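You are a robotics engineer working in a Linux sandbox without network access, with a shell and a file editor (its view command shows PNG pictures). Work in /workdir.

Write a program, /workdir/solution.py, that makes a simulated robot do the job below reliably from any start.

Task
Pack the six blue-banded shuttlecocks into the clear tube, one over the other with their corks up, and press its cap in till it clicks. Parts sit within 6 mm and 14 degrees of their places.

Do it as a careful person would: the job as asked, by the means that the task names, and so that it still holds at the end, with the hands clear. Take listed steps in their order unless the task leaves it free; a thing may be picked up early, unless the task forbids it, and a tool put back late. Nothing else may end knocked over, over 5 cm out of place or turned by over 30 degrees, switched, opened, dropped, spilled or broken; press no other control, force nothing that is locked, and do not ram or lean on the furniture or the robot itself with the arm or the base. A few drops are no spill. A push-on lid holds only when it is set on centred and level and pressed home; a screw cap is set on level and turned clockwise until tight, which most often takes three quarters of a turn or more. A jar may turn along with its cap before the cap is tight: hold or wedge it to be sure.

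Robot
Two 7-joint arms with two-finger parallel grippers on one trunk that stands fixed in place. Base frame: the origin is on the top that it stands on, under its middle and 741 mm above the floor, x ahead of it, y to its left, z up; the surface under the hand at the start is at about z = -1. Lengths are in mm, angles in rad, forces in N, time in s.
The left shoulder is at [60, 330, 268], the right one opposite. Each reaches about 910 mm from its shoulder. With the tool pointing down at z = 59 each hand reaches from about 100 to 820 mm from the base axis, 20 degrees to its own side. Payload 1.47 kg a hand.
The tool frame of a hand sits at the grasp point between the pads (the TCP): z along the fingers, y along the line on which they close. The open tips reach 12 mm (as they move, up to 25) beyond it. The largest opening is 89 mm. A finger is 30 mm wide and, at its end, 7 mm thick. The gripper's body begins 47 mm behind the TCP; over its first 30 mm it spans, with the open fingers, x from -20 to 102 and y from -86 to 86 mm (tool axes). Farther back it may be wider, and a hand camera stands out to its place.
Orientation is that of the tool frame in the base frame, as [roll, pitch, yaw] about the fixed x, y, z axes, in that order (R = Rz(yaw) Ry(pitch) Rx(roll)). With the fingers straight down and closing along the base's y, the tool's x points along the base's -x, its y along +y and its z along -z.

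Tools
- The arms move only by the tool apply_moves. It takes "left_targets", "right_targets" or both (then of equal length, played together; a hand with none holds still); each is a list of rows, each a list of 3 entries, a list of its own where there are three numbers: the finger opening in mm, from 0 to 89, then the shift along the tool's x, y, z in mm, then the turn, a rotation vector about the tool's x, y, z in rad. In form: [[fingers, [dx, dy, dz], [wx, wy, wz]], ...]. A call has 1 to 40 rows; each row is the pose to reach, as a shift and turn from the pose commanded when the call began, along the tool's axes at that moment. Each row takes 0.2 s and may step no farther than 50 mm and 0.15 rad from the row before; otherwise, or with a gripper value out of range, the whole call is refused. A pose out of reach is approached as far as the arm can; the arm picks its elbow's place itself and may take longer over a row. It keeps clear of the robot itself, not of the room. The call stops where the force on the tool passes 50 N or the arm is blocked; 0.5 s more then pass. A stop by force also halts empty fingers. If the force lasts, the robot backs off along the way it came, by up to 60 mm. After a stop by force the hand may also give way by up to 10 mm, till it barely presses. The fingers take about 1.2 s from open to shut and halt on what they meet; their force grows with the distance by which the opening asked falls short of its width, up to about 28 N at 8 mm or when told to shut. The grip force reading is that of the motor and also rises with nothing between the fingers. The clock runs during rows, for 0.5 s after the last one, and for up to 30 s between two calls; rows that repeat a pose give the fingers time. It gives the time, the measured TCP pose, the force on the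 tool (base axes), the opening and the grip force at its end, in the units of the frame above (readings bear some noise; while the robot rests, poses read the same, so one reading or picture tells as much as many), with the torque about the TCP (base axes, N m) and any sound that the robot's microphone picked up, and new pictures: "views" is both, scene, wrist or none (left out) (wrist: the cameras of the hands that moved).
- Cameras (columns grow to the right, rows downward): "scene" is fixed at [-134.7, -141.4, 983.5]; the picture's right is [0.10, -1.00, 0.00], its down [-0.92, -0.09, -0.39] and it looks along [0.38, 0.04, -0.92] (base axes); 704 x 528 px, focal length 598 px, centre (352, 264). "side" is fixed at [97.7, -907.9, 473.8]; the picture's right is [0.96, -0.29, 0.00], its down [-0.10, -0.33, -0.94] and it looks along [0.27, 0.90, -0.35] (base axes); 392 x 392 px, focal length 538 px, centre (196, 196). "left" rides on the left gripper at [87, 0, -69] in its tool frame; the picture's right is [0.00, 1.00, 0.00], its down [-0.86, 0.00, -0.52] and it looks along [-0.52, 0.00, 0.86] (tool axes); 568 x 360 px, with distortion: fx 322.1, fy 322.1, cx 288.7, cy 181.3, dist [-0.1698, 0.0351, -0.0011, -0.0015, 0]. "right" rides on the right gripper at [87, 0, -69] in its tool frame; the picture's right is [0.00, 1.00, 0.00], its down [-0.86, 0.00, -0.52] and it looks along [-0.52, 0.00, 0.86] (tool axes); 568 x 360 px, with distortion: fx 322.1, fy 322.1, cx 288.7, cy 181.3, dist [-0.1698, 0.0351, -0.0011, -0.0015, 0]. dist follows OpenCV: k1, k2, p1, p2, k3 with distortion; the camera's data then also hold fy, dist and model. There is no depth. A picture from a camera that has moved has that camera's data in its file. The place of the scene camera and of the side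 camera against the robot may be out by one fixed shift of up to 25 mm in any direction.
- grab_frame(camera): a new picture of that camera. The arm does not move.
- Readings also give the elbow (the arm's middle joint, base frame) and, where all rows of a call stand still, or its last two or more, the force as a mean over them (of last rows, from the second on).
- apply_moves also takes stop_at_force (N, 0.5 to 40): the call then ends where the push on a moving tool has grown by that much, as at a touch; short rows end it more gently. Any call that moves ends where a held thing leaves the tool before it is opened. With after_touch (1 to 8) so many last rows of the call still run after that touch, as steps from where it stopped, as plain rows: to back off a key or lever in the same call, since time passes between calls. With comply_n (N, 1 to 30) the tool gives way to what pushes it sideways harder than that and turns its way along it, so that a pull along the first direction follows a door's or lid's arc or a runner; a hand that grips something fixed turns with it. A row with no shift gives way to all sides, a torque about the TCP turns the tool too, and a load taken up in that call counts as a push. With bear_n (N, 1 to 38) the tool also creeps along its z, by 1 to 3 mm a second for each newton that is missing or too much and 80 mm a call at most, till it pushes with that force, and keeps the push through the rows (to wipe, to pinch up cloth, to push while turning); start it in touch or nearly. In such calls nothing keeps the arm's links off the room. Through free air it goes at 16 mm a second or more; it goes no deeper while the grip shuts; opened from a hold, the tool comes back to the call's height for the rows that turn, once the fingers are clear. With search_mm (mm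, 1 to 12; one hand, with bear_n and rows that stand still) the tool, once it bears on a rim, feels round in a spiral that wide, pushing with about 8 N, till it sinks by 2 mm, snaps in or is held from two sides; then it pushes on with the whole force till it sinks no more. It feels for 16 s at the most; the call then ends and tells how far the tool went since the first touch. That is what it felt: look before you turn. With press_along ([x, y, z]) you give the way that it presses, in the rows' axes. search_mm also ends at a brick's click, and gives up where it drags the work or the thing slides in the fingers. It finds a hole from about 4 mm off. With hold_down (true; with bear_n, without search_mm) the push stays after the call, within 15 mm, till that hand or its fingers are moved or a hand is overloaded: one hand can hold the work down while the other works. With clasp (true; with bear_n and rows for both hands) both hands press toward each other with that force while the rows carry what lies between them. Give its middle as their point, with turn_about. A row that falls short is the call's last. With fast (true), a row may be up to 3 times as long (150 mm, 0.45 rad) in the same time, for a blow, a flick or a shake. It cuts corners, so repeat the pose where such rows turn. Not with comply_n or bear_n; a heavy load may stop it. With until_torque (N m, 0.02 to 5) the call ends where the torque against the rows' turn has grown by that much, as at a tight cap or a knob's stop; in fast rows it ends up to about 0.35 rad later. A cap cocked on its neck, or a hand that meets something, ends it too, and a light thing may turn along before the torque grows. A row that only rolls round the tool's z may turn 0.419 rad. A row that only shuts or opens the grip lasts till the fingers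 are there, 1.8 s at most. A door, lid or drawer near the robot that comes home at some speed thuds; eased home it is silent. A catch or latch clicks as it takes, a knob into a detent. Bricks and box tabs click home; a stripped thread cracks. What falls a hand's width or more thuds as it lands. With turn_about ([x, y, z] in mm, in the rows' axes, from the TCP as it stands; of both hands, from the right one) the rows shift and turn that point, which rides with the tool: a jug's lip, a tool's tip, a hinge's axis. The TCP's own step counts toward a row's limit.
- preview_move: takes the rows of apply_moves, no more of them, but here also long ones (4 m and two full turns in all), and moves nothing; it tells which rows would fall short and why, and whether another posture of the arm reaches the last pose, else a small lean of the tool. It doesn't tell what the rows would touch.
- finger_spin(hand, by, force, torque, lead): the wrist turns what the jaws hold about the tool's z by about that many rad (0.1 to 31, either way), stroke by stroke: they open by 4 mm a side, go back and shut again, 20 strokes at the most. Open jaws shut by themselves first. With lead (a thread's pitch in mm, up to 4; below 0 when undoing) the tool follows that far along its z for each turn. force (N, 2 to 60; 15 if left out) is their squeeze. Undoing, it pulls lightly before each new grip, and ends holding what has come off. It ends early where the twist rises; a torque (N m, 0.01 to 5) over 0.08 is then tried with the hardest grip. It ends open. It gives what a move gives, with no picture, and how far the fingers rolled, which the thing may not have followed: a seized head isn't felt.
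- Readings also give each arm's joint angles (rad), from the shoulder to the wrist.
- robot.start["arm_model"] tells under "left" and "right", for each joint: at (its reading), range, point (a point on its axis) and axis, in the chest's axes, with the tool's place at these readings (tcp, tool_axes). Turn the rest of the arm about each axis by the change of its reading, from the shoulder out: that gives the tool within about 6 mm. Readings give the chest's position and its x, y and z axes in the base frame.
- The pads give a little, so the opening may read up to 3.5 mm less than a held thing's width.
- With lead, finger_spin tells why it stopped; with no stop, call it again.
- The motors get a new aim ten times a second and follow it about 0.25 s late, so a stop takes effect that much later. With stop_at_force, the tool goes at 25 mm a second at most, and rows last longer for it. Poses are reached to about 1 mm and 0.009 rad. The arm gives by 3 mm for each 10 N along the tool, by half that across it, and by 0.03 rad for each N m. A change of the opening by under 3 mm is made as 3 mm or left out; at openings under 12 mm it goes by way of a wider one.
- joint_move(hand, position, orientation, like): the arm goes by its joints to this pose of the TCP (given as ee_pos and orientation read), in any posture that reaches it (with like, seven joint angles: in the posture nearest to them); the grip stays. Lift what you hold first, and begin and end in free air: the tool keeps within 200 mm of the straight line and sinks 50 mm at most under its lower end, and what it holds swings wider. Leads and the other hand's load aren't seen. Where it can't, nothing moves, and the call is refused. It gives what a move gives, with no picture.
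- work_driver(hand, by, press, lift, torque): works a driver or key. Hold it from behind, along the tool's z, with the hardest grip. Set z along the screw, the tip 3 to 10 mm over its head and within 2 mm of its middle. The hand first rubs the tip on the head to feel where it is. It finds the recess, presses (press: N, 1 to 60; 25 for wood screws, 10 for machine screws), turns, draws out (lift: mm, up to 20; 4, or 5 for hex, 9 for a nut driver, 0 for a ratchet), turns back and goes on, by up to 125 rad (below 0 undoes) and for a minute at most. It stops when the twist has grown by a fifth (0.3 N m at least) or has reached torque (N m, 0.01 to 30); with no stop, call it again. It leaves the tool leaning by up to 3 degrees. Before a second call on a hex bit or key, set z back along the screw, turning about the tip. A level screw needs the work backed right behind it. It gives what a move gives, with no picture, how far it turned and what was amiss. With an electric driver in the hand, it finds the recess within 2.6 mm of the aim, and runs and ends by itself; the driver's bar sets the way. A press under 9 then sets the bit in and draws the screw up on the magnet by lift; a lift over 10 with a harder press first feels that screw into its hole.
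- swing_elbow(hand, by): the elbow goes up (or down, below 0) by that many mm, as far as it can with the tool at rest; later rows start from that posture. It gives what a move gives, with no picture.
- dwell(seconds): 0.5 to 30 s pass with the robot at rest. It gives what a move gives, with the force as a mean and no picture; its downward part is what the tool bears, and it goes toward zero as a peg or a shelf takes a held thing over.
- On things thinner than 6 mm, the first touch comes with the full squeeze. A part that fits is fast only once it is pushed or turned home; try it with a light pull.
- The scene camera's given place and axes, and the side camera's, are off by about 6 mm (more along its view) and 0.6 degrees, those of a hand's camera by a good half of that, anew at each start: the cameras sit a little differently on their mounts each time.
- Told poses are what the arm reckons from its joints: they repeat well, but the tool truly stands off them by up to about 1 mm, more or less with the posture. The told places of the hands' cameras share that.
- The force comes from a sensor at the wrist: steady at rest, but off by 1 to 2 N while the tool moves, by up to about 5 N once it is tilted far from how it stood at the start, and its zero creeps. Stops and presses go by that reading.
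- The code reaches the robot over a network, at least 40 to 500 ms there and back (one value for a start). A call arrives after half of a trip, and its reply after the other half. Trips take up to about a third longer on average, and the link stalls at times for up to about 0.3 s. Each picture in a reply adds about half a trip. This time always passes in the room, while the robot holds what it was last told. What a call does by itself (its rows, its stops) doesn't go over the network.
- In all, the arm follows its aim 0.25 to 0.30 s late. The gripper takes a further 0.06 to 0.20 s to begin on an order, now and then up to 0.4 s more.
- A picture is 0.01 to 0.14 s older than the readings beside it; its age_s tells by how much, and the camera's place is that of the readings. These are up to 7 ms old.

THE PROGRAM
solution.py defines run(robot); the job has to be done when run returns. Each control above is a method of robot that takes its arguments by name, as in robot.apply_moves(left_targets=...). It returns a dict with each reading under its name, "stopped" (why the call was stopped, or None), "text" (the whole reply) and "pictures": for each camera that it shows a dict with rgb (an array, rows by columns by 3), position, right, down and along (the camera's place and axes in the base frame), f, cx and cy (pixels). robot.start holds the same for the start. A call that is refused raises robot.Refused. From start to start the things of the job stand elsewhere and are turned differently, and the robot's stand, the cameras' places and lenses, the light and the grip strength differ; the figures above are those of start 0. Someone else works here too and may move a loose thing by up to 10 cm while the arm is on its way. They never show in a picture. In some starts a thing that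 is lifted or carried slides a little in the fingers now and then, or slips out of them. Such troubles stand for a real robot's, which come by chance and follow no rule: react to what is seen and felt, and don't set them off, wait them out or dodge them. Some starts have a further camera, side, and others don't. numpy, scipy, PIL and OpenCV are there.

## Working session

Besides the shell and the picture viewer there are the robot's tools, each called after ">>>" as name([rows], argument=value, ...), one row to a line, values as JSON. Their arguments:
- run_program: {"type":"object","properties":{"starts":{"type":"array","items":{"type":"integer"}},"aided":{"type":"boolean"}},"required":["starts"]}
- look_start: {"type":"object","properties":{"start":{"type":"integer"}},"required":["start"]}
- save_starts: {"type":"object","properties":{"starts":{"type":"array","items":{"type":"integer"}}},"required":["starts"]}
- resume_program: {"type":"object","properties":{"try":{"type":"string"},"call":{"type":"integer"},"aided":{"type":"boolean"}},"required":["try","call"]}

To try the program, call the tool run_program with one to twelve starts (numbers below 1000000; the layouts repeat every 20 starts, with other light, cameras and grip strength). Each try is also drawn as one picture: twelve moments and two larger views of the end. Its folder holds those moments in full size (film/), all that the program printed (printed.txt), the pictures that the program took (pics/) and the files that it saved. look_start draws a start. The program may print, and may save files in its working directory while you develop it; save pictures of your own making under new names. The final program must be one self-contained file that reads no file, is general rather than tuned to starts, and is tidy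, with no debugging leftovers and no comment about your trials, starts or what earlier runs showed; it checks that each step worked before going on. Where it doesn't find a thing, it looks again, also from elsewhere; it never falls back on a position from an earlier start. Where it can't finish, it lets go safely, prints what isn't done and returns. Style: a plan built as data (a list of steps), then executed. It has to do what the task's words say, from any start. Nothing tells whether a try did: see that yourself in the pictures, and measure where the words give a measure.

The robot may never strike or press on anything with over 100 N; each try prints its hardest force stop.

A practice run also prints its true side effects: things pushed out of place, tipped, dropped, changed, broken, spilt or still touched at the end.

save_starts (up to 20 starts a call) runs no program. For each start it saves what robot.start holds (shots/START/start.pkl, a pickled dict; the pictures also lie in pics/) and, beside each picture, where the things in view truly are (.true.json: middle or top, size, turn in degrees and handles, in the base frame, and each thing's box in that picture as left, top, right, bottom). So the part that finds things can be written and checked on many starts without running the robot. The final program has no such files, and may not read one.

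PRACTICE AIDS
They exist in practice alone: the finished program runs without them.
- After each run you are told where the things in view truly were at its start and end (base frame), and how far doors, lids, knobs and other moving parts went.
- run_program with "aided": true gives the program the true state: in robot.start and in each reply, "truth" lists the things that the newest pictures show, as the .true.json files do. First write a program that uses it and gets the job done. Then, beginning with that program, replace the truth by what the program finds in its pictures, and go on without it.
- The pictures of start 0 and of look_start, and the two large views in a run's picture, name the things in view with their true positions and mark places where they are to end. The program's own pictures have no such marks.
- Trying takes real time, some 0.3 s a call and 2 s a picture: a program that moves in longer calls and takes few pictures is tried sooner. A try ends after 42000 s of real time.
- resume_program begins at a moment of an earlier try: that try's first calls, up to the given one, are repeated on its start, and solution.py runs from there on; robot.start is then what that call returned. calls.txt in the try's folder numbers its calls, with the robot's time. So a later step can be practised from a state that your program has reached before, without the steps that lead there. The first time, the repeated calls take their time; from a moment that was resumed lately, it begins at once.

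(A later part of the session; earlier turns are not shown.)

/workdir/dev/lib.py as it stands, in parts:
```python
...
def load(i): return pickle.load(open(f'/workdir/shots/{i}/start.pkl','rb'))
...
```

```bash
cd /workdir/dev; cat p1_see.py
```

```text
"""Packs the six blue-banded shuttlecocks into the tube and presses its cap in.

Lengths are in mm, angles in rad, forces in N; places are in the base frame.
"""
import contextlib
import itertools
from dataclasses import dataclass
from typing import Callable

import cv2
import numpy as np
from scipy import ndimage
from scipy.optimize import least_squares
from scipy.spatial.transform import Rotation

X, Y, UP = np.eye(3)
BEARINGS = np.linspace(0, 2 * np.pi, 24, endpoint=False)
# The plan of the table before the robot: the size of a cell, and its first and last corner.
CELL, PLAN_FROM, PLAN_TO = 2.0, np.array([-100.0, -620.0]), np.array([700.0, 600.0])

# A shuttlecock, measured along its axis from the middle of the cork's dome.
CORK_RADIUS = 12.8
BAND_TOP, BAND_FOOT = -7.0, -10.75
THREADS = ((-24.0, 14.85), (-36.0, 18.55))  # height and radius
PINCH = -6.0  # where it swings in the fingers
VANE_TOP, VANE_RADIUS = -45.0, 23.0
SKIRT_FOOT, SKIRT_RADIUS = -72.0, 31.0
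HEM = (-73.0, 31.7)  # the tips of the feathers
LYING_SLOPE = -0.26
CLEAR_COLOUR = 0.08  # the least evidence that tells a band's colour
# The tube, measured from the middle of its blue rim.
RIM_RADIUS, TUBE_HEIGHT = 35.65, 234.0
FIRST_CORK, STACK_PITCH = -149.0, 25.0
# The cap, measured from the middle of its edge: over the table, over the rim, and up to its face.
CAP_RADIUS, CAP_HEIGHT, CAP_SEAT, CAP_FACE = 38.1, 9.5, 3.0, 3.0


def unit(v):
    return v / (np.linalg.norm(v, axis=-1, keepdims=True) + 1e-12)


def heading(angle, slope=0.0):
    return np.array([np.cos(angle) * np.cos(slope), np.sin(angle) * np.cos(slope), np.sin(slope)])


def bearing(v):
    return np.arctan2(v[..., 1], v[..., 0])


def wrap(angle):
    return (angle + np.pi) % (2 * np.pi) - np.pi


def apart(a, b):
    """The level distance between two places."""
    return np.linalg.norm(np.asarray(a)[..., :2] - np.asarray(b)[..., :2], axis=-1)


def turn(rotation_vector):
    return Rotation.from_rotvec(rotation_vector).as_matrix()


def turn_of(matrix):
    return Rotation.from_matrix(matrix).as_rotvec()


# ---------------------------------------------------------------- pictures

class View:
    """A picture with its camera. Its fields are logarithms, so that light and shade cancel."""

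    def __init__(self, picture, shift=0.0):
        self.eye = np.array(picture["position"], float) + shift
        self.axes = np.array([picture["right"], picture["down"], picture["along"]], float)
        self.focal = np.array([picture["f"], picture.get("fy", picture["f"])])
        self.centre = np.array([picture["cx"], picture["cy"]])
        self.dist = np.array(picture.get("dist", np.zeros(5)), float)
        smooth = cv2.GaussianBlur(np.asarray(picture["rgb"], np.float32), (0, 0), 0.6)
        red, green, blue = np.moveaxis(np.log(smooth + 20.0), -1, 0)
        self.size = np.array(red.shape[::-1])
        self.light = red
        self.blue = blue - red - np.median(blue - red)
        self.green = green - red - np.median(green - red)
        self.clear = np.ones(red.shape, np.uint8)

    def project(self, points):
        x, y, depth = np.moveaxis((points - self.eye) @ self.axes.T, -1, 0)
        depth = np.maximum(depth, 0.5 * np.hypot(x, y) + 1e-6)
        x, y = x / depth, y / depth
        k1, k2, p1, p2, k3 = self.dist
        r2 = x * x + y * y
        scale = 1 + r2 * (k1 + r2 * (k2 + r2 * k3))
        bent = [x * scale + 2 * p1 * x * y + p2 * (r2 + 2 * x * x),
                y * scale + 2 * p2 * x * y + p1 * (r2 + 2 * y * y)]
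        return np.stack(bent, -1) * self.focal + self.centre

    def scale(self, point):
        """Pixels for a millimetre at a point."""
        return self.focal[0] / np.linalg.norm(point - self.eye)

    def shifts(self, point, moves):
        """How far a point's picture goes for each of its moves."""
        return self.project(point + moves) - self.project(point)

    def overlap(self, first, second, size):
        return np.linalg.norm(self.project(first) - self.project(second)) < size * self.scale(first)

    @staticmethod
    def read(field, pixels):
        return ndimage.map_coordinates(field, [pixels[..., 1], pixels[..., 0]], order=1, mode="nearest")

    def shows(self, pixels):
        inside = np.all((pixels > 2) & (pixels < self.size - 3), axis=-1)
        return inside & (self.read(self.clear, pixels) > 0)

    def hide(self, corners):
        """Marks what lies behind a convex body as unseen."""
        cv2.fillConvexPoly(self.clear, cv2.convexHull(self.project(corners).round().astype(np.int32)), 0)

    def edges(self, outline):
        """Pixels on an outline (lines that run anticlockwise round a thing) and their outward normals."""
        lines = [self.project(line) for line in outline]
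        pixels = np.concatenate([(line[1:] + line[:-1]) / 2 for line in lines])
        along = unit(np.concatenate([np.diff(line, axis=0) for line in lines]))
        return pixels, along[:, ::-1] * [-1, 1]

    def support(self, field, outline, width, contrast, shifts=np.zeros((1, 2))):
        """For each shift of an outline, the share of it where the field falls outward."""
        pixels, normals = self.edges(outline)
        pixels = pixels + shifts[:, None]
        fall = self.read(field, pixels - width * normals) - self.read(field, pixels + width * normals)
        shown = self.shows(pixels)
        votes = np.sum(np.clip(fall / contrast, -0.5, 1) * shown, axis=1)
        return votes / np.maximum(shown.sum(axis=1), 0.7 * len(normals))

    def best(self, field, outline_of, trials, width, contrast):
        return max(trials, key=lambda trial: self.support(field, outline_of(trial), width, contrast)[0])

    def fit(self, field, outline_of, guess, spread, reaches, contrast, line_width=None):
        """Fits an outline's parameters to the field's edges, or to a thin line of a given width.

        Returns the parameters and the share of the outline that agrees with the picture.
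        """
        guess, spread = np.array(guess, float), np.array(spread, float)
        found, change, share = guess, np.zeros(len(guess)), 0.0
        for reach in reaches:
            pixels, normals = self.edges(outline_of(found))
            steps = np.arange(-reach - 6, reach + 6.01, 0.2)
            profile = self.read(field, pixels[:, None] + steps[:, None] * normals[:, None])
            if line_width:
                answer = (ndimage.gaussian_filter1d(profile, 1.7 * line_width)
                          - ndimage.gaussian_filter1d(profile, 4.0 * line_width))
            else:
                answer = -15 * ndimage.gaussian_filter1d(profile, 4, order=1)
            answer = answer * (np.abs(steps) <= reach) * (1 - 0.3 * (steps / reach) ** 2)
            aims = pixels + steps[answer.argmax(axis=1), None] * normals
            shown = self.shows(pixels)
            used = shown & (answer.max(axis=1) > contrast)

            def misses(values):
                return np.sum((self.edges(outline_of(values))[0] - aims) * normals, axis=1)[used]

            change = least_squares(lambda c: np.r_[misses(guess + spread * c), 0.5 * c], change,
                                   loss="soft_l1", f_scale=0.5, max_nfev=15).x
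            found = guess + spread * change
            share = np.sum(np.abs(misses(found)) < 1.5) / max(shown.sum(), 0.5 * len(shown))
        return found, share

    def plan_view(self, field, height):
        """The field as it lies on a level plane: the cells' places, their values and whether they are seen."""
        x, y = np.meshgrid(*[np.arange(*ends, CELL) for ends in zip(PLAN_FROM, PLAN_TO)], indexing="ij")
        places = np.stack([x, y, np.full_like(x, height)], -1)
        pixels = self.project(places)
        return places, self.read(field, pixels), self.shows(pixels)


def cell_of(places):
    cells = (np.clip(places[..., :2], PLAN_FROM, PLAN_TO - CELL) - PLAN_FROM) / CELL
    return tuple(np.moveaxis(cells.astype(int), -1, 0))


def disc(radius):
    return cv2.getStructuringElement(cv2.MORPH_ELLIPSE, (2 * radius + 1, 2 * radius + 1))


def level_moves(reach, step):
    steps = np.arange(-reach, reach + step / 2, step)
    return np.array([(x, y, 0.0) for x in steps for y in steps])


def peaks(places, score, least, most):
    top = (score == ndimage.maximum_filter(score, 9)) & (score > least)
    return places[top][np.argsort(-score[top])[:most]]


# ---------------------------------------------------------------- outlines

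def arc(centre, radius, first, second, start=0.0, end=2 * np.pi, count=48):
    angles = np.linspace(start, end, count + 1)[:, None]
    return centre + radius * (np.cos(angles) * first + np.sin(angles) * second)


def across(axis, toward):
    """Two directions square to an axis; the first is the nearest to the given one."""
    second = unit(np.cross(axis, toward + 1e-6 * X))
    return np.cross(second, axis), second


def dome_outline(eye, cork, axis, start=np.pi / 2, end=3 * np.pi / 2):
    distance = np.linalg.norm(eye - cork)
    sight = (eye - cork) / distance
    lean = CORK_RADIUS / distance
    return arc(cork + CORK_RADIUS * lean * sight, CORK_RADIUS * np.sqrt(1 - lean ** 2),
               *across(sight, -axis), start, end, 24)


def band_outline(eye, cork, axis, height=BAND_TOP, half=1.2):
    return arc(cork + height * axis, CORK_RADIUS, *across(axis, eye - cork), -half, half, 18)


def cork_outline(eye, cork, axis):
    return [dome_outline(eye, cork, axis), band_outline(eye, cork, axis)]


def skirt_outline(eye, cork, axis):
    near, side = across(axis, eye - cork)
    foot = cork + SKIRT_FOOT * axis
    above, beside = (eye - foot) @ axis, (eye - foot) @ near
    taper = (SKIRT_RADIUS - VANE_RADIUS) / (VANE_TOP - SKIRT_FOOT)
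    half = np.arccos(np.clip((SKIRT_RADIUS - above * taper) / (beside + 1e-6), -1, 1))
    hem = arc(foot, SKIRT_RADIUS, near, side, -half, half if above > 0 else half - 2 * np.pi, 28)
    if half > 2.4:
        return [hem]
    tops = arc(cork + VANE_TOP * axis, VANE_RADIUS, near, side, -half, half, 1)
    return [np.linspace(tops[0], hem[0], 6), hem, np.linspace(hem[-1], tops[1], 6)]


def shuttle_outline(eye, cork, axis):
    return cork_outline(eye, cork, axis) + skirt_outline(eye, cork, axis)


def thread_outline(eye, cork, axis):
    """The band and the two threads, which stay sharp in the gripper's shade."""
    outline = [band_outline(eye, cork, axis, BAND_TOP, 1.0), band_outline(eye, cork, axis, BAND_FOOT, 1.0)[::-1]]
    for height, radius in THREADS:
        thread = arc(cork + height * axis, radius, *across(axis, eye - cork), -0.9, 0.9, 24)
        outline += [thread - 1.3 * axis, thread[::-1] + 1.3 * axis]
    return outline


def fingertip(opening):
    """How far the fingertips reach beyond the TCP."""
    return np.interp(opening, [0, 26, 38, 50, 70, 89], [25.0, 24.6, 23.7, 22.3, 18.2, 12.0])


def finger_outline(opening):
    """The edges of the two fingers that stand out against the room, in the tool's frame."""
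    inner, outer, tip = opening / 2, opening / 2 + 7, fingertip(opening)
    ends = [[(15, outer, tip - 14), (15, outer, tip - 3)], [(15, outer - 1, tip), (15, inner + 3, tip)],
            [(11, inner, tip), (-11, inner, tip)], [(-15, inner, tip - 4), (-15, inner, tip - 18)]]
    lines = [np.linspace(*pair, 7) + [-1.0, 0.0, 1.3] for pair in ends]  # blur makes them look farther off
    return lines + [line[::-1] * [1, -1, 1] for line in lines]


# ---------------------------------------------------------------- finding things

@dataclass(eq=False)
class Shuttle:
    cork: np.ndarray
    axis: np.ndarray  # from the skirt to the cork
    blueness: float = 0.0

    def at(self, height):
        return self.cork + height * self.axis

    @property
    def stands(self):
        return self.axis[2] > 0.7


@dataclass
class Hold:
    """How a thing sits in the fingers: its place in the tool's frame and its swing about the closing line."""
    point: np.ndarray
    pitch: float

    @property
    def axis(self):
        return -np.array([np.sin(self.pitch), 0.0, np.cos(self.pitch)])

    def at(self, height):
        return self.point + height * self.axis


def fit_mount(view, place, axes, opening):
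    """How far a hand's camera sits off its told place (tool axes), judged by the fingers; or None."""
    def outline_of(shift):
        return [place + (line - shift) @ axes.T for line in finger_outline(opening)]

    shifts = np.mgrid[-12:13:3, -12:13:3, -12:13:3].reshape(3, -1).T
    guess = view.best(-view.light, outline_of, shifts, 5, 1.0)
    shift, share = view.fit(-view.light, outline_of, guess, (6, 6, 6), (10, 4, 2), 0.1)
    return shift if share > 0.65 else None


def fit_rim(view, guess, spread):
    """The middle of the tube's rim, a thin blue ring, near a guess; or None."""
    rim, share = view.fit(view.blue, lambda v: [arc(v, RIM_RADIUS, X, Y, count=72)], guess, spread, (10, 3, 2),
                          0.02, line_width=max(1.5, 3 * view.scale(guess)))
    return rim if share > 0.65 and abs(rim[2] - guess[2]) < 40 else None


def find_rim(view):
    thin = cv2.morphologyEx(view.blue, cv2.MORPH_TOPHAT, np.ones((11, 11), np.uint8))
    places, values, shown = view.plan_view(np.minimum(thin, 0.25), TUBE_HEIGHT - 5)
    off_ring = np.abs(CELL * np.hypot(*np.mgrid[-24:25, -24:25]) - RIM_RADIUS)
    ring, flanks = off_ring < 2, (off_ring > 4) & (off_ring < 9)
    score = cv2.filter2D(values * shown, -1, ring / ring.sum() - flanks / flanks.sum())
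    rims = (fit_rim(view, guess, (20, 20, 20)) for guess in peaks(places, score, 0.05, 3))
    return next((rim for rim in rims if rim is not None), None)


def find_open_table(views, table):
    """For each cell of the plan, how far it is from the pale boards and from all that was not seen."""
    votes = 0.0
    for view in views:
        _, paleness, shown = view.plan_view(view.light - np.median(view.light) - 2 * view.blue, table)
        pale = cv2.morphologyEx(np.uint8(paleness > 0.45), cv2.MORPH_CLOSE, disc(5))
        votes = votes + shown * (0.55 - pale)
    blocked = cv2.morphologyEx(np.uint8(votes <= 0), cv2.MORPH_CLOSE, disc(5))
    blocked = cv2.morphologyEx(np.uint8(ndimage.binary_fill_holes(blocked)), cv2.MORPH_OPEN, disc(25))
    return CELL * (ndimage.distance_transform_edt(1 - blocked) - ndimage.distance_transform_edt(blocked))


def band_colour(view, cork, axis):
    """Evidence for a blue band (above zero) or a green one (below); larger from near and from the side."""
    heights = np.linspace(BAND_TOP + 6, BAND_FOOT - 3, 14)
    pixels = view.project(np.array([band_outline(view.eye, cork, axis, height, 0.9) for height in heights]))
    if not view.shows(pixels).all():
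        return 0.0
    blue, green = [view.read(field, pixels).mean(axis=1) for field in (view.blue, view.green)]
    return (blue - green)[np.argmax(blue + green)] - (blue - green)[0]


def shuttle_score(view, cork, axis, reach=4):
    """How well a shuttlecock near this pose explains the picture, and the cork's best level place."""
    scale = view.scale(cork)
    moves = level_moves(reach, 2)
    shifts = view.shifts(cork, moves)
    head = view.support(view.light, cork_outline(view.eye, cork, axis), 1 + 1.5 * scale, 0.2, shifts)
    skirt = view.support(view.light, skirt_outline(view.eye, cork, axis), 1 + 4 * scale, 0.2, shifts)
    score = (head + skirt + np.minimum(head, skirt)) / 3
    return score.max(), cork + moves[score.argmax()]


def bright_spots(view, height):
    places, light, shown = view.plan_view(view.light, height)
    spot = cv2.GaussianBlur(light, (0, 0), 3.5) - cv2.GaussianBlur(light, (0, 0), 6)
    return peaks(places, spot * shown, 0.02, 80)


def find_shuttles(views, room, lying_too):
    """The shuttlecocks on the table: those guesses on which the views agree best."""
    rests = [(-SKIRT_FOOT, [UP])]
    if lying_too:
        rests.append((CORK_RADIUS, [heading(angle, LYING_SLOPE) for angle in BEARINGS]))
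    guesses = []
    for view, (height, axes) in itertools.product(views, rests):
        for spot in filter(room.is_open, bright_spots(view, room.table + height)):
            axis = view.best(view.light, lambda a: shuttle_outline(view.eye, spot, a), axes, 3, 0.2)
            score, cork = shuttle_score(view, spot, axis)
            if score > 0.6:
                seen = [(other, *shuttle_score(other, cork, axis)) for other in views]
                votes = sum(max(score - 0.5, 0) for _, score, _ in seen)
                blueness = sum(band_colour(other, place, axis) for other, score, place in seen if score > 0.6)
                guesses.append((votes, view, Shuttle(cork, axis, blueness)))
    found = []
    for votes, view, shuttle in sorted(guesses, key=lambda guess: -guess[0]):
        if votes > 0.4 and not any(view.overlap(shuttle.at(-35), other.at(-35), 30) for other in found):
            found.append(shuttle)
            shuttle.votes = votes  #dev
    return found


def fit_shuttle(view, shuttle):
    """The shuttlecock as a close look shows it, or None if it is not there."""
    def posed(values):
        return view.eye, values[:3], UP if shuttle.stands else heading(*values[3:])

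    guess, spread = np.r_[shuttle.cork, bearing(shuttle.axis), LYING_SLOPE], (5, 5, 0, 0.02, 0)
    if shuttle.stands:
        moves = level_moves(18, 1)
        head = [dome_outline(*posed(guess))[::2]] + thread_outline(*posed(guess))[:2]
        guess[:3] += moves[view.support(view.light, head, 2.5, 0.7, view.shifts(shuttle.cork, moves)).argmax()]
    else:
        guess[:3] = shuttle_score(view, shuttle.cork, shuttle.axis, reach=16)[1]
        guess, _ = view.fit(view.light, lambda v: shuttle_outline(*posed(v)), guess, (5, 5, 0, 0.2, 0), (14, 6, 3), 0.05)
    guess, _ = view.fit(view.light, lambda v: cork_outline(*posed(v)), guess, spread, (5, 3), 0.05)
    found, _ = view.fit(view.light, lambda v: [dome_outline(*posed(v))] + thread_outline(*posed(v)), guess, spread,
                        (3, 2), 0.05)
    _, cork, axis = posed(found)
    blueness = band_colour(view, cork, axis)
    threaded = view.support(view.light, thread_outline(*posed(found)), 1.5, 0.1)[0]
    print("      fit", cork, cork - shuttle.cork, np.round([bearing(axis), threaded, blueness], 2).tolist())  #dev
    return Shuttle(cork, axis, blueness) if threaded > 0.3 and abs(blueness) > CLEAR_COLOUR else None


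def fit_held_shuttle(view, place, axes, hold):
    """How the shuttlecock sits in the fingers after any slide along its axis or swing; or None."""
    def hold_of(values):
        slide, swing, aside = values
        axis = Hold(hold.point, hold.pitch + swing).axis
        return Hold(hold.at(PINCH - slide) - PINCH * axis + aside * Y, hold.pitch + swing)

    def outline_of(values):
        cork, axis = place + axes @ hold_of(values).point, axes @ hold_of(values).axis
        hem = arc(cork + HEM[0] * axis, HEM[1], *across(axis, view.eye - cork), -0.8, 0.8)
        return thread_outline(view.eye, cork, axis) + [hem]

    slides = [np.r_[slide, 0, 0] for slide in np.arange(-15, 20, 0.7)]
    guess = view.best(view.light, lambda v: outline_of(v)[:2], slides, 2, 0.5)
    swings = [guess + [slide + 10 * swing, swing, 0] for swing in np.arange(-0.3, 0.3, 0.015) for slide in (-1, 0, 1)]
    guess = view.best(view.light, outline_of, swings, 2, 0.3)
    found, share = view.fit(view.light, outline_of, guess, (5, 0.1, 1), (3, 2, 2), 0.05)
    print("      held", found * [1, 57.3, 1], round(share, 2))  #dev
    return hold_of(found) if share > 0.5 else None


def find_top_cork(views, rim):
    """The uppermost cork in the tube, a smooth disc in a wreath of ribs, from two views; or None."""
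    def likeness(view, cork):
        shifts = view.shifts(cork, moves)
        rings = np.array([view.project(arc(cork - 5 * UP, radius, X, Y, count=64)[1:]) for radius in (14.0, 11.6)])
        light = view.read(view.light, rings[:, None] + shifts[:, None])
        ripple = np.abs(light - ndimage.uniform_filter1d(light, 5, mode="wrap"))
        outside, inside = np.minimum(ripple / 0.03, 1).mean(axis=-1)
        return outside - inside + 0.5 * view.support(view.light, cork_outline(view.eye, cork, UP), 1.2, 0.15, shifts)

    moves = level_moves(22.5, 1.25)
    centres = rim + np.arange(FIRST_CORK - 9, 40, 3)[:, None] * UP
    scores = np.mean([[likeness(view, centre) for centre in centres] for view in views], axis=0)
    level, move = np.unravel_index(scores.argmax(), scores.shape)
    print("      top", centres[level] + moves[move] - rim, round(scores.max(), 2))  #dev
    return centres[level] + moves[move] if scores.max() > 0.55 else None


def fit_cap(view, guess, spread, axis=UP, hinge=X):
    """The cap's middle and its lean about a hinge, near a guess; or None."""
    def outline_of(values, radius=CAP_RADIUS):
        return [arc(values[:3], radius, *across(turn(values[3] * hinge) @ axis, hinge))]

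    moves = level_moves(15, 3)
    shifts = view.shifts(guess, moves)
    score = view.support(view.blue, outline_of(np.r_[guess, 0]), 1 + 3 * view.scale(guess), 0.5, shifts)
    found, share = view.fit(view.blue, outline_of, np.r_[guess + moves[score.argmax()], 0], spread, (12, 4, 2), 0.05)
    pixels = view.project(outline_of(found, 27)[0])
    face = view.read(view.blue, pixels[view.shows(pixels)])
    print("      cap", found[:3], found[:3] - guess, round(found[3] * 57.3, 1), round(share, 2), len(face) and round(float(np.median(face)), 2))  #dev
    return found if share > 0.6 and np.sum(face > 0.3) > 0.6 * len(face) else None


def find_cap(views, room):
    """The middle of the cap on the table, or None."""
    radius = CELL * np.hypot(*np.mgrid[-26:27, -26:27])
    face, surround = radius < CAP_RADIUS - 4, (radius > CAP_RADIUS + 5) & (radius < CAP_RADIUS + 13)
    votes = 0.0
    for view in views:
        places, blue, shown = view.plan_view(np.clip(view.blue / 0.2 - 1.2, 0, 1), room.table + CAP_HEIGHT)
        score = cv2.filter2D(blue * shown, -1, face / face.sum() - 2 * surround / surround.sum())
        votes = votes + np.maximum(score - 0.4, 0)
    print("      cap votes", [(p[:2].tolist(), round(float(votes[cell_of(p)]), 2)) for p in peaks(places, votes, 0.05, 3)])  #dev
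    return next(filter(room.is_open, peaks(places, votes, 0.35, 3)), None)
```

```bash
cd /workdir/dev; cat t19.py; cat logger.py; cat rep.sh log.sh; cat rl.py; cat x1.py; cat ed.py; ls ../runs | tail -20
```

```text
from rl import *
import sol as S
class Rb: pass
r=Run(sys.argv[1]);rb=Rb();rb.start=r.L[0][1];job=S.Job(rb)
job.room=S.Room(r.rim,[r.view(i) for i in(1,2,3)],[h.shoulder for h in job.hands.values()])
cap=np.r_[float(sys.argv[2]),float(sys.argv[3]),job.room.table+9.5]
for side,h in job.hands.items():
    print(side,h.shoulder)
    for f in BEARINGS:
        p=S.pose_with(S.CAP_IN_TOOL,cap,f);B=h.balls(p);g=[job.room.clearance(b[None],None) for b in B]
        print(' %.2f'%f,'%.1f'%h.strain(p),'%.0f'%min(g),B[np.argmin(g)].round(),np.argmin(g),end=';\n' if round(f/BEARINGS[1])%2 else ';')


# ---- development only
import pickle, sys, traceback
np.set_printoptions(precision=1, suppress=True, linewidth=200)
class Logged:
    def __init__(s, robot):
        s.r = robot; s.start = robot.start; s.Refused = robot.Refused; s.st = dict(robot.start); s.log = []; s.n = 0; s.hook = None
        s.log.append(('start', dict(s.st)))
    def who(s):
        names = [f.name for f in traceback.extract_stack()[:-2] if f.filename == __file__ and f.name not in ('move', 'look', 'run', 'call')]
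        return '/'.join(names[-2:])
    def __getattr__(s, name):
        def call(**k):
            s.n += 1
            r = s.hook(name, k) if s.hook else None
            if r is None: r = getattr(s.r, name)(**k)
            if name == 'preview_move':
                if 'would fall short' in r['text']: print('   #', s.n, 'preview', r['text'][:300].replace('\n', ' | '))
                return r
            s.st.update(r)
            if r.get('pictures'):
                s.log.append((s.who(), dict(s.st))); print('   #', s.n, 'pic', len(s.log) - 1, s.who(), list(r['pictures']))
            if name != 'grab_frame':
                h = k.get('hand') or ('left' if 'left_targets' in k else 'right'); d = s.st
                R = Rotation.from_euler('xyz', d[h + '_orientation']).as_matrix()
                extra = ['TOUCH' if 'as was asked' in l else l[:170] for l in r['text'].split('\n') if not l.startswith(('left_', 'right_', 'chest', 'time')) and 'allow a turn' not in l]
                print('   #', s.n, d['time'], s.who(), h[0], d[h + '_ee_pos'], 'f%.2f t%.2f' % (wrap(bearing(R[:, 1]) + np.pi / 2), np.arcsin(R[2, 0])), 'F', d[h + '_contact_force'], 'w', d[h + '_gripper_width'], 'q', np.array(d[h + '_joint angles']), extra or '')
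            return r
        return call
_run = run
def run(robot):
    L = Logged(robot)
    if 'install' in globals(): install(L)
    import io
    out = io.StringIO()
    with contextlib.redirect_stdout(out):
        try: _run(L)
        except Exception: traceback.print_exc(file=sys.stdout)
    robot.grab_frame(camera='scene')
    open('full.txt', 'w').write(out.getvalue())
    print('\n'.join(l[:130] for l in out.getvalue().split('\n') if l and not l.startswith(('   ', '=='))))
    pickle.dump(L.log, open('log.pkl', 'wb'))
#!/bin/sh
# compact report of runs
python - "$@" <<'P'
import sys,glob,re,numpy as np
vec=lambda s:np.array([float(x) for x in re.findall(r'-?\d+\.?\d*',s)])
for pat in sys.argv[1:]:
  for d in sorted(glob.glob(f'/workdir/runs/{pat}*'),key=lambda d:(d.split('_')[0],int(d.split('start')[1]))):
    try: L=open(d+'/full.txt').read().split('\n')
    except Exception: print(d,'NO LOG');continue
    g=lambda p:[vec(l[len(p)+6:]) for l in L if l.startswith('      '+p)]
    top=g('top');E=g('entry');H=g('held [');F=g('fit')
    ch=[l.split()[1][0]+('%d'%round(abs(vec(l)[4])*10) if vec(l)[4] else '') for l in L if l.startswith('      chose')]
    print(d.split('/')[-1],' '.join(ch),'| lean',' '.join('%d'%np.hypot(*t[:2]) if t[3]>.55 else '-' for t in top),
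      '| dz %d sc %.2f'%(max([abs((t[2]+149+12.5)%25-12.5) for t in top if t[3]>.55] or [0]),min([t[3] for t in top[1:]] or [0])),
      '| catch',[(e[0],e[3]) for e in map(np.ndarray.tolist,E) if e[3]<8],'STUCK'*sum('STUCK' in l for l in L),
      '| swing %.1f slide %.0f sh %.2f'%(max([abs(h[1]) for h in H] or [0]),max([h[0] for h in H] or [0]),min([h[-1] for h in H] or [0])),
      '| thr %.2f'%min([f[-2] for f in F] or [0]),'| seat',[round(float(v[0]),1) for v in g('cap seat')+g('touch')],'short'*any('preview' in l for l in L),'BLUE'*any('blue left' in l for l in L))
P
#!/bin/sh
# usage: log.sh RUN [width]  : all but the calls
grep -v '^   # ' /workdir/runs/$1/full.txt | cut -c1-${2:-150}
from t5 import *
import re,sys,io,contextlib,glob
def hidef(v,t,R,w):
    inner, tip = w / 2 - 1, fingertip(w) + 2
    finger = np.array([(x, inner + y, z) for x in (-17, 16) for y, z in ((0, tip), (10, tip), (0, -45), (32, -45))])
    for side in (1, -1): v.hide(t + (finger * [1, side, 1]) @ R.T)
vec=lambda s:np.array([float(x) for x in re.findall(r'-?\d+\.?\d*',s)])
class Run:
    def __init__(s,name):
        s.L=pickle.load(open(f'../runs/{name}/log.pkl','rb'));s.lines=open(f'../runs/{name}/full.txt').read().split('\n')
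        s.MM={'left':[],'right':[]};s.ev=[];s.rim=None
        for n,l in enumerate(s.lines):
            m=re.search(r"pic (\d+) (\S+) \['(\w+)",l)
            if m: i,h=int(m[1]),m[3]
            if l.startswith('      mount ['): s.MM[h].append(vec(l))
            if l.startswith('      rim ['): s.rim=vec(l)[:3];s.shift=vec(l)[-3:]
            if l.startswith('      '): s.ev.append((i,l.strip()))
    def pic(s,i): return list(s.L[i][1]['pictures'].values())[0]
    def tool(s,i): d=s.L[i][1];return tool(d,list(d['pictures'])[0])
    def view(s,i):
        h=list(s.L[i][1]['pictures'])[0]
        if h not in s.MM: return View(s.pic(i),s.shift)
        t,R,w=s.tool(i);v=View(s.pic(i),R@np.median(s.MM[h] or [np.zeros(3)],0));hidef(v,t,R,w);return v
    def events(s,pre): return [(i,l) for i,l in s.ev if l.startswith(pre)]
def crop(p,v,at,outl,half=70,s=2,text=''):
    u=v.project(at).astype(int);u=np.clip(u,half,v.size-half)
    im=draw(p,v,outl,(u[0]-half,u[1]-half,u[0]+half,u[1]+half),s);cv2.putText(im,text,(2,12),0,.42,(255,255,0),1);return im
def quiet(f,*a,**k):
    o=io.StringIO()
    with contextlib.redirect_stdout(o): r=f(*a,**k)
    return r,o.getvalue().strip()


def run(robot):
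    job = Job(robot); job.hand = hand = job.hands['right']; hand.mounts = [np.array([0, -3.5, -1.5])] * 3
    rim = np.array([289.7, -170.4, 224.3]); hand.opening = 45
    job.room = Room(rim, [hand.look()], [h.shoulder for h in job.hands.values()])
    job.inspect_tube()
    def facing_for(u):
        mid = hand.reach_bearing(rim)
        return mid + wrap(2 * (bearing(u) + np.pi / 2 - mid)) / 2
    for k in range(6):
        u = (job.top_cork - rim) * [1, 1, 0]; f = facing_for(u); d = np.linalg.norm(u)
        if d > 0:
            print('drag', d)
            hand.opening = 0
            hand.move(pose_of(rim + unit(u) * min(d, 20) + 50 * UP, f)); hand.grip(0)
            hand.move(raised(hand.pose, -25), step=5)
            hand.move(raised(hand.pose, -25), step=.6, stop_at_force=1)
            hand.move(raised(hand.pose, -1.5), step=.5)
            hand.move(pose_of(hand.place - unit(u) * (1.2 * d + 3), f), step=1.5, stop_at_force=6)
            hand.move(raised(hand.pose, 8), step=1)
            hand.move(raised(hand.pose, 40), step=15); hand.opening = 45
            job.inspect_tube()
        else:
            print('squeeze', d)
            hand.opening = 42
            hand.move(pose_of(rim + 50 * UP, f))
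            hand.move(pose_of(rim + 30 * UP, f), step=10)
            hand.move(pose_of(rim - 5 * UP, f), step=2, stop_at_force=2)
            hand.grip(22)
            job.leave_tube()
    robot.dwell(seconds=30); robot.dwell(seconds=30)
    job.inspect_tube(); job.park(); robot.grab_frame(camera='scene'); return
    for w in ():
        hand.opening = w
        hand.move(pose_of(rim + 50 * UP, f)); hand.move(pose_of(rim + 30 * UP, f), step=10)
        hand.move(pose_of(rim - 22 * UP, f), step=1.5, stop_at_force=2); print('depth', w, hand.place - rim)
        hand.move(pose_of(rim + 55 * UP, f), step=10)
    job.inspect_tube()
def sub(f,*pairs):
    s=open('/workdir/dev/'+f).read()
    for a,b in zip(pairs[::2],pairs[1::2]):
        assert s.count(a)==1,(s.count(a),a)
        s=s.replace(a,b)
    open('/workdir/dev/'+f,'w').write(s)
def between(f,a,b,new):
    s=open('/workdir/dev/'+f).read();i=s.index(a);j=s.index(b,i) if b else len(s)
    open('/workdir/dev/'+f,'w').write(s[:i]+new+s[j:])
012_start0
012_start1
012_start2
012_start4
013_start1
013_start3
013_start4
013_start5
013_start6
013_start7
014_start6
015_start6
016_start6
017_start10
017_start11
017_start12
017_start13
017_start6
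017_start8
017_start9
```

```bash
cd /workdir; tail -40 runs/017_start8/printed.txt | cut -c1-220; grep -n "fall short" runs/017_start8/full.txt | cut -c1-700 | head; echo; grep -n "fall short" runs/017_start13/full.txt | cut -c1-700 | head -5
```

```text
set the cap on the tube: no hand has room to get there
set the cap on the tube: no hand has room to get there
set the cap on the tube: no hand has room to get there
set the cap on the tube: no hand has room to get there
set the cap on the tube: no hand has room to get there
Not done: set the cap on the tube; press the cap in; take the hands away
106:   # 66 preview left hand would fall short: row 12, 13, 14, 15 (row 12: the arm is stretched; short by 86.0 mm and 0.035 rad; another posture of the arm reaches the last pose)
244:   # 164 preview left hand would fall short: row 11, 12, 13, 14, 15, 16, 17, 18 (row 11: the arm would meet the other arm; short by 29.0 mm and 0.017 rad; no clear posture reaches the last pose from here; it does with the tool turned by [-0.227, -0.14, 0.035] rad about the base axes)
245:   # 165 preview left hand would fall short: row 11, 12, 13, 14, 15, 16, 17, 18 (row 11: the arm would meet the other arm; short by 19.0 mm and 0.017 rad; no clear posture reaches the last pose from here; it does with the tool turned by [-0.175, -0.192, 0.035] rad about the base axes)
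246:   # 166 preview left hand would fall short: row 11, 12, 13, 14, 15, 16, 17, 18 (row 11: the arm would meet the other arm; short by 36.0 mm and 0.035 rad; no clear posture reaches the last pose from here; it does with the tool turned by [-0.244, -0.07, 0.035] rad about the base axes)
247:   # 167 preview left hand would fall short: row 10, 11, 12, 13, 14, 15, 16, 17, 18 (row 10: the arm would meet the robot's body; short by 19.0 mm and 1.012 rad; no clear posture reaches the last pose from here; it does with the tool turned by [-0.262, 0.0, 0.052] rad about the base axes)
248:   # 168 preview left hand would fall short: row 10, 11, 12, 13, 14, 15, 16, 17, 18 (row 10: the arm would meet the robot's body; short by 15.0 mm and 0.82 rad; no clear posture reaches the last pose from here; it does with the tool turned by [-0.244, 0.07, 0.052] rad about the base axes)
249:   # 169 preview left hand would fall short: row 9, 10, 11, 12, 13, 14, 15, 16, 17, 18 (row 9: the arm would meet the robot's body; short by 10.0 mm and 0.559 rad; no clear posture reaches the last pose from here; it does with the tool turned by [-0.227, 0.122, 0.052] rad about the base axes)
250:   # 170 preview left hand would fall short: row 11, 12, 13, 14, 15, 16, 17, 18 (row 11: the arm would meet the other arm; short by 5.0 mm and 0.0 rad; no clear posture reaches the last pose from here; it does with the tool turned by [-0.122, -0.227, 0.035] rad about the base axes)
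251:   # 171 preview left hand would fall short: row 11, 12, 13, 14, 15, 16, 17, 18 (row 11: the arm would meet the robot's body; short by 22.0 mm and 1.134 rad; no clear posture reaches the last pose from here; it does with the tool turned by [-0.227, 0.14, 0.035] rad about the base axes)
252:   # 172 preview left hand would fall short: row 11, 12, 13, 14, 15, 16, 17, 18 (row 11: the arm would meet the other arm; short by 37.0 mm and 0.052 rad; no clear posture reaches the last pose from here; it does with the tool turned by [-0.262, 0.0, 0.035] rad about the base axes)

226:   # 151 preview left hand would fall short: row 14, 15, 16, 17, 18 (row 14: the arm would meet the other arm; short by 70.0 mm and 0.0 rad; no clear posture reaches the last pose from here; it does with the tool turned by [-0.244, -0.07, 0.052] rad about the base axes)
227:   # 152 preview left hand would fall short: row 14, 15, 16, 17, 18 (row 14: the arm would meet the other arm; short by 72.0 mm and 0.0 rad; no clear posture reaches the last pose from here; it does with the tool turned by [0.227, 0.122, -0.052] rad about the base axes)
228:   # 153 preview left hand would fall short: row 14, 15, 16, 17, 18 (row 14: the arm would meet the other arm; short by 73.0 mm and 0.0 rad; no clear posture reaches the last pose from here; it does with the tool turned by [-0.262, 0.0, 0.052] rad about the base axes)
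229:   # 154 preview left hand would fall short: row 14, 15, 16, 17, 18 (row 14: the arm would meet the other arm; short by 79.0 mm and 0.0 rad; no clear posture reaches the last pose from here; it does with the tool turned by [0.175, 0.175, -0.052] rad about the base axes)
230:   # 155 preview left hand would fall short: row 14, 15, 16, 17, 18 (row 14: the arm would meet the other arm; short by 82.0 mm and 0.0 rad; no clear posture reaches the last pose from here; it does with the tool turned by [0.122, 0.227, -0.052] rad about the base axes)
```

```bash
cd /workdir/dev; python t19.py 017_start8 51 -180; python t19.py 017_start13 134 -244; ls ../runs/017_start8 ../shots | head -60; python - <<'P'
import pickle,json,glob,numpy as np
for s in range(20):
    try:
        d=pickle.load(open(f'/workdir/shots/{s}/start.pkl','rb'))
        f=glob.glob(f'/workdir/shots/{s}/pics/*scene*.true.json')[0]
        T=json.load(open(f))
        T=T if isinstance(T,list) else T.get('things',T)
        print(s,[(t['name'],np.round(t.get('middle',t.get('top'))).tolist()) for t in T if 'cap' in t['name'] or 'tube' in t['name']], np.round(d['arm_model']['right']['point'][1]), d['chest position'])
    except Exception as e: print(s,e)
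P
```

```text
left [ 60.  329.8 268.2]
 0.00 1.6 -15 [ 54. -34. 351.  60.] 13; 0.26 1.9 -15 [ 54. -34. 351.  60.] 13;
 0.52 2.1 -15 [ 54. -34. 351.  60.] 13; 0.79 2.4 -15 [ 54. -34. 351.  60.] 13;
 1.05 inf -15 [ 54. -34. 351.  60.] 13; 1.31 inf -15 [ 54. -34. 351.  60.] 13;
 1.57 inf -15 [ 54. -34. 351.  60.] 13; 1.83 inf -15 [ 54. -34. 351.  60.] 13;
 2.09 inf -15 [ 54. -34. 351.  60.] 13; 2.36 2.3 -15 [ 54. -34. 351.  60.] 13;
 2.62 2.1 -15 [ 54. -34. 351.  60.] 13; 2.88 1.8 -15 [ 54. -34. 351.  60.] 13;
 3.14 1.6 -15 [ 54. -34. 351.  60.] 13; 3.40 1.3 -15 [ 54. -34. 351.  60.] 13;
 3.67 1.0 -15 [ 54. -34. 351.  60.] 13; 3.93 0.8 -15 [ 54. -34. 351.  60.] 13;
 4.19 0.5 -15 [ 54. -34. 351.  60.] 13; 4.45 0.2 -15 [ 54. -34. 351.  60.] 13;
 4.71 0.0 -15 [ 54. -34. 351.  60.] 13; 4.97 0.3 -15 [ 54. -34. 351.  60.] 13;
 5.24 0.5 -15 [ 54. -34. 351.  60.] 13; 5.50 0.8 -15 [ 54. -34. 351.  60.] 13;
 5.76 1.1 -15 [ 54. -34. 351.  60.] 13; 6.02 1.3 -15 [ 54. -34. 351.  60.] 13;
right [  60.  -330.2  268.2]
 0.00 inf -53 [  56. -256.  279.   75.] 12; 0.26 inf -53 [  56. -256.  279.   75.] 12;
 0.52 inf -53 [  56. -256.  279.   75.] 12; 0.79 inf -53 [  56. -256.  279.   75.] 12;
 1.05 inf -53 [  56. -256.  279.   75.] 12; 1.31 inf -53 [  56. -256.  279.   75.] 12;
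 1.57 inf -53 [  56. -256.  279.   75.] 12; 1.83 inf -53 [  56. -256.  279.   75.] 12;
 2.09 inf -53 [  56. -256.  279.   75.] 12; 2.36 inf -53 [  56. -256.  279.   75.] 12;
 2.62 inf -53 [  56. -256.  279.   75.] 12; 2.88 inf -53 [  56. -256.  279.   75.] 12;
 3.14 inf -53 [  56. -256.  279.   75.] 12; 3.40 inf -53 [  56. -256.  279.   75.] 12;
 3.67 inf -53 [  56. -256.  279.   75.] 12; 3.93 inf -53 [  56. -256.  279.   75.] 12;
 4.19 inf -53 [  56. -256.  279.   75.] 12; 4.45 inf -53 [  56. -256.  279.   75.] 12;
 4.71 inf -53 [  56. -256.  279.   75.] 12; 4.97 inf -53 [  56. -256.  279.   75.] 12;
 5.24 inf -53 [  56. -256.  279.   75.] 12; 5.50 inf -53 [  56. -256.  279.   75.] 12;
 5.76 inf -53 [  56. -256.  279.   75.] 12; 6.02 inf -53 [  56. -256.  279.   75.] 12;
left [ 60.  329.9 267.9]
 0.00 1.4 3 [ 134. -296.   99.   26.] 5; 0.26 1.7 4 [ 134. -244.  149.   58.] 7;
 0.52 2.0 4 [ 134. -244.  149.   58.] 7; 0.79 2.2 4 [ 134. -244.  149.   58.] 7;
 1.05 2.5 4 [ 134. -244.  149.   58.] 7; 1.31 inf 4 [ 134. -244.  149.   58.] 7;
 1.57 inf 4 [ 134. -244.  149.   58.] 7; 1.83 inf -2 [  84. -257.   99.   26.] 4;
 2.09 inf -11 [  89. -270.   99.   26.] 4; 2.36 2.5 -16 [  97. -281.   99.   26.] 4;
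 2.62 2.2 -15 [ 108. -289.   99.   26.] 4; 2.88 2.0 -8 [ 121. -294.   99.   26.] 4;
 3.14 1.7 3 [ 134. -296.   99.   26.] 4; 3.40 1.4 -12 [  50. -267.  103.   24.] 11;
 3.67 1.2 -24 [  59. -288.  103.   24.] 11; 3.93 0.9 -24 [  72. -306.  103.   24.] 11;
 4.19 0.7 -24 [  90. -319.  103.   24.] 11; 4.45 0.4 -24 [ 111. -328.  103.   24.] 11;
 4.71 0.1 -2 [ 134. -331.  103.   24.] 11; 4.97 0.1 -2 [  84. -257.   99.   26.] 5;
 5.24 0.4 -11 [  89. -270.   99.   26.] 5; 5.50 0.7 -16 [  97. -281.   99.   26.] 5;
 5.76 0.9 -15 [ 108. -289.   99.   26.] 5; 6.02 1.2 -8 [ 121. -294.   99.   26.] 5;
right [  60.  -330.1  267.9]
 0.00 inf -75 [  84. -302.  281.   75.] 12; 0.26 inf -75 [  84. -302.  281.   75.] 12;
 0.52 inf -75 [  84. -302.  281.   75.] 12; 0.79 inf -75 [  84. -302.  281.   75.] 12;
 1.05 inf -75 [  84. -302.  281.   75.] 12; 1.31 inf -75 [  84. -302.  281.   75.] 12;
 1.57 inf -75 [  84. -302.  281.   75.] 12; 1.83 inf -75 [  84. -302.  281.   75.] 12;
 2.09 inf -75 [  84. -302.  281.   75.] 12; 2.36 inf -75 [  84. -302.  281.   75.] 12;
 2.62 inf -75 [  84. -302.  281.   75.] 12; 2.88 inf -75 [  84. -302.  281.   75.] 12;
 3.14 inf -75 [  84. -302.  281.   75.] 12; 3.40 inf -75 [  84. -302.  281.   75.] 12;
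 3.67 inf -75 [  84. -302.  281.   75.] 12; 3.93 inf -75 [  84. -302.  281.   75.] 12;
 4.19 inf -75 [  84. -302.  281.   75.] 12; 4.45 inf -75 [  84. -302.  281.   75.] 12;
 4.71 inf -75 [  84. -302.  281.   75.] 12; 4.97 inf -75 [  84. -302.  281.   75.] 12;
 5.24 inf -75 [  84. -302.  281.   75.] 12; 5.50 inf -75 [  84. -302.  281.   75.] 12;
 5.76 inf -75 [  84. -302.  281.   75.] 12; 6.02 inf -75 [  84. -302.  281.   75.] 12;
../runs/017_start8:
calls.txt
film
film.png
full.txt
log.pkl
pics
printed.txt
solution.py

../shots:
0
1
10
11
12
13
14
15
16
17
18
19
2
3
4
5
6
7
8
9
0 list index out of range
1 list index out of range
2 list index out of range
3 list index out of range
4 list index out of range
5 list index out of range
6 list index out of range
7 list index out of range
8 list index out of range
9 list index out of range
10 list index out of range
11 list index out of range
12 list index out of range
13 list index out of range
14 list index out of range
15 list index out of range
16 list index out of range
17 list index out of range
18 list index out of range
19 list index out of range
```

>>> look_start(start=8)

```text
time: 0.0
left_ee_pos: [389.0, -43.6, 308.9]
left_orientation: [-3.141, 0.0, 3.14]
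left_contact_force: [0.0, 0.0, 0.0]
left_ft_torque: [0.0, 0.0, 0.0]
left_gripper_width: 88.7
left_grasp_force: 0.1
left_joint angles: [0.737, 0.063, 0.117, 1.735, -0.007, 1.344, -2.288]
left_elbow: [108.0, 278.0, 557.1]
right_ee_pos: [329.7, -511.7, 416.4]
right_orientation: [3.141, 0.0, -3.141]
right_contact_force: [0.0, 0.0, 0.0]
right_ft_torque: [0.0, 0.0, 0.0]
right_gripper_width: 88.7
right_grasp_force: 0.1
right_joint angles: [-0.962, -0.487, 0.251, 1.939, 0.117, 1.676, 2.416]
right_elbow: [18.0, -247.0, 550.9]
chest position: [-0.0, -0.2, 268.2]
chest axes: [[1.0, -0.0001, 0.0], [0.0001, 1.0, 0.0], [0.0, 0.0, 1.0]]
pictures: runs/018_start8/pics/000_scene.png, runs/018_start8/pics/000_right.png, runs/018_start8/pics/000_left.png, runs/018_start8/pics/000_side.png
```

```bash
cd /workdir; python - <<'P'
import cv2,numpy as np
a=cv2.imread('runs/018_start8/pics/000_scene.png');b=cv2.imread('runs/018_start8/pics/000_side.png')
b=cv2.resize(b,(528,528))
cv2.imwrite('tmp/a.png',np.hstack([a,b]))
P
ls shots/8 shots/8/pics; ls runs/017_start13/pics | tail -5
```

```text
shots/8:
pics
start.pkl

shots/8/pics:
000_left.json
000_left.png
000_right.json
000_right.png
000_scene.json
000_scene.png
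000_side.json
000_side.png
308_right.png
310_right.json
310_right.png
331_scene.json
331_scene.png
```

View /workdir/tmp/a.png

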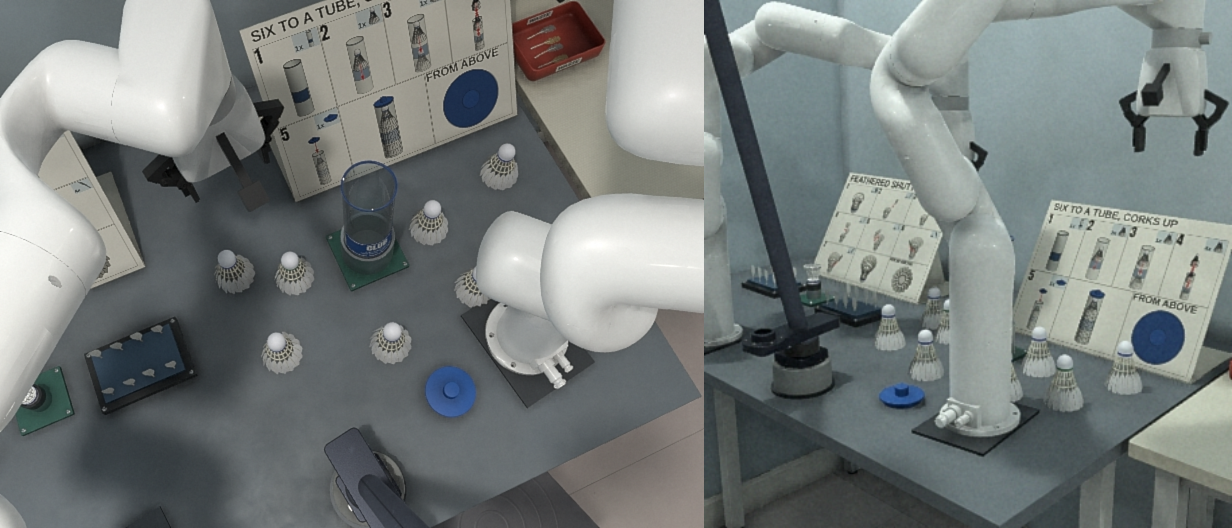

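```bash
cd /workdir/dev; cat t5.py | head -30; find /workdir -name "*.true.json" | head -3; grep -n "cap votes\|      cap \|expect\|held cap" ../runs/017_start9/full.txt | tail -12; grep -n "set the cap" ../runs/017_start8/full.txt | head -2; grep -n "set the cap" ../runs/017_start13/full.txt | head -2; sed -n 236,244p ../runs/017_start8/full.txt | cut -c1-200; sed -n 155,170p ../runs/017_start8/calls.txt | cut -c1-100;  sed -n 218,226p ../runs/017_start13/full.txt | cut -c1-200; sed -n 143,153p ../runs/017_start13/calls.txt | cut -c1-100
```

```text
from p1_see import *
import p1_see as M
import lib,time,pickle,copy
np.set_printoptions(precision=2,suppress=True,linewidth=200)
def tool(d,h): return np.array(d[h+'_ee_pos']),Rotation.from_euler('xyz',d[h+'_orientation']).as_matrix(),d[h+'_gripper_width']
def draw(p,v,outl,box=(200,60,390,330),s=3):
    im=cv2.resize(p['rgb'][box[1]:box[3],box[0]:box[2]],None,fx=s,fy=s,interpolation=cv2.INTER_CUBIC)
    for l in outl:
        for q in v.project(l): cv2.circle(im,tuple(np.round((q-box[:2]+.5)*s-.5).astype(int).tolist()),1,(255,0,0),-1)
    return im
if __name__=='__main__':
  L=pickle.load(open('../runs/005_start0/log.pkl','rb'));h='right';m=None;ims=[]
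  for tag,d in L:
    if not tag: continue
    p=d['pictures'][h];t,R,w=tool(d,h)
    if tag=='hover':
        mm,sh=fit_mount(View(p),t,R,w);print('mount',mm,sh)
        if m is None:m=mm
    v=View(p,R@m)
    if tag in('hover','low','shut','lift','over'):
        g=np.r_[t[:2],71] if tag in('hover','low') else t+15*R[:,2]
        c,sh=v.fit(v.light,lambda c:cork_outline(v.eye,c,UP),g,[10,10,10],(10,4,2),.05)
        print(tag,c,R.T@(c-t),round(sh,2))
        if len(ims)<10: ims.append(draw(p,v,cork_outline(v.eye,c,UP)+skirt_outline(v.eye,c,UP)+[band_outline(v.eye,c,UP,BAND_FOOT)]))
    if tag in('over','in','out'):
        r,sh=fit_rim(v,np.array([361,-138,231.]));print('   rim',tag,r,round(sh,2))
  lib.save('a.png',lib.grid([ims[i] for i in(0,1,3,4,5,7,8,9)],4),.85)
198:      cap [326.5 -69.3 227.6] [-0.7  0.3 -6.4] 0.0 1.0 -0.07
215:      cap [326.5 -69.3 227.5] [-0.7  0.4 -6.5] 0.0 1.0 -0.06
217:      cap votes [([144.0, -40.0], 2.9), ([512.0, -280.0], 0.17), ([514.0, -252.0], 0.12)]
225:      cap [141.6 -40.3   6.4] [-2.4 -0.3  0. ] 0.0 1.0 0.7
229:      expect [-0.4  0.2 29.4]
232:      cap [325.6 -72.  323.4] [-0.9 -0.4 -0.9] -1.0 1.0 0.71
233:      held cap Hold(point=array([-1.3, -0.2, 30.3]), pitch=np.float64(-0.018070719628015677))
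238:      cap seat -0.014346281958069085
245:      cap [327.3 -69.2 234.7] [0.  0.5 0.8] 0.0 1.0 0.61
246:      cap [327.6 -69.1 233.9] [ 0.4  0.6 -0. ] 0.0 1.0 0.79
260:      cap [327.1 -69.4 233.6] [-0.1  0.3 -0.4] 0.0 1.0 0.6
261:      cap [327.4 -69.3 232.6] [ 0.2  0.3 -1.4] 0.0 1.0 0.79
242:== set the cap on the tube
253:set the cap on the tube: no hand has room to get there
224:== set the cap on the tube
243:set the cap on the tube: no hand has room to get there
      cap [ 310.9 -199.3  223.4] [-0.3  0.5 -7.4] 0.0 1.0 -0.07
      top [  0.   0. -20.] 0.9
      cap votes [([54.0, -182.0], 1.16), ([436.0, -498.0], 0.44), ([428.0, -518.0], 0.17)]
      shuttle [340.  -78.   65.8] [0. 0. 1.] -0.17 1.68
      shuttle [ 190.  -410.    65.8] [0. 0. 1.] -0.19 0.91
== straighten the stack
== set the cap on the tube
   # 163 293.4 use/park r [331.5, -516.9, 418.0] f-0.60 t-0.00 F [0.1, 0.5, 0.3] w 44.4 q [-0.5 -0.4 -0.   1.9 -0.   1.7  0. ] 
   # 164 preview left hand would fall short: row 11, 12, 13, 14, 15, 16, 17, 18 (row 11: the arm would meet the other arm; short by 29.0 mm and 0.017 rad; no clear posture reaches the last pose from h
155 275.5 s grab_frame
156 279.0 s apply_moves
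157 279.0 s grab_frame
158 279.1 s grab_frame
159 282.1 s apply_moves
160 282.1 s grab_frame
161 283.4 s apply_moves
162 283.4 s grab_frame
163 293.4 s apply_moves
164 293.5 s preview_move
165 293.5 s preview_move
166 293.6 s preview_move
167 293.6 s preview_move
168 293.7 s preview_move
169 293.7 s preview_move
170 293.8 s preview_move
      cap [ 348.6 -173.4  224.7] [-0.2  1.  -7.7] 0.0 0.98 -0.05
      top [  2.5  -1.2 -23. ] 0.95
      cap votes [([136.0, -242.0], 2.06), ([522.0, -354.0], 0.13), ([522.0, -382.0], 0.11)]
      shuttle [364.  -52.   67.4] [0. 0. 1.] -0.11 1.66
      shuttle [ 252.  -396.    67.4] [0. 0. 1.] -0.31 1.35
== straighten the stack
== set the cap on the tube
   # 150 318.3 use/park r [331.5, -516.8, 418.6] f-0.60 t0.00 F [0.2, -0.2, 0.3] w 44.8 q [-0.6 -0.5  0.   1.9 -0.   1.7  0. ] 
   # 151 preview left hand would fall short: row 14, 15, 16, 17, 18 (row 14: the arm would meet the other arm; short by 70.0 mm and 0.0 rad; no clear posture reaches the last pose from here; it does w
143 301.9 s apply_moves
144 302.1 s grab_frame
145 302.6 s grab_frame
146 305.7 s apply_moves
147 306.0 s grab_frame
148 307.6 s apply_moves
149 307.9 s grab_frame
150 318.3 s apply_moves
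151 318.6 s preview_move
152 318.9 s preview_move
153 319.2 s preview_move
```

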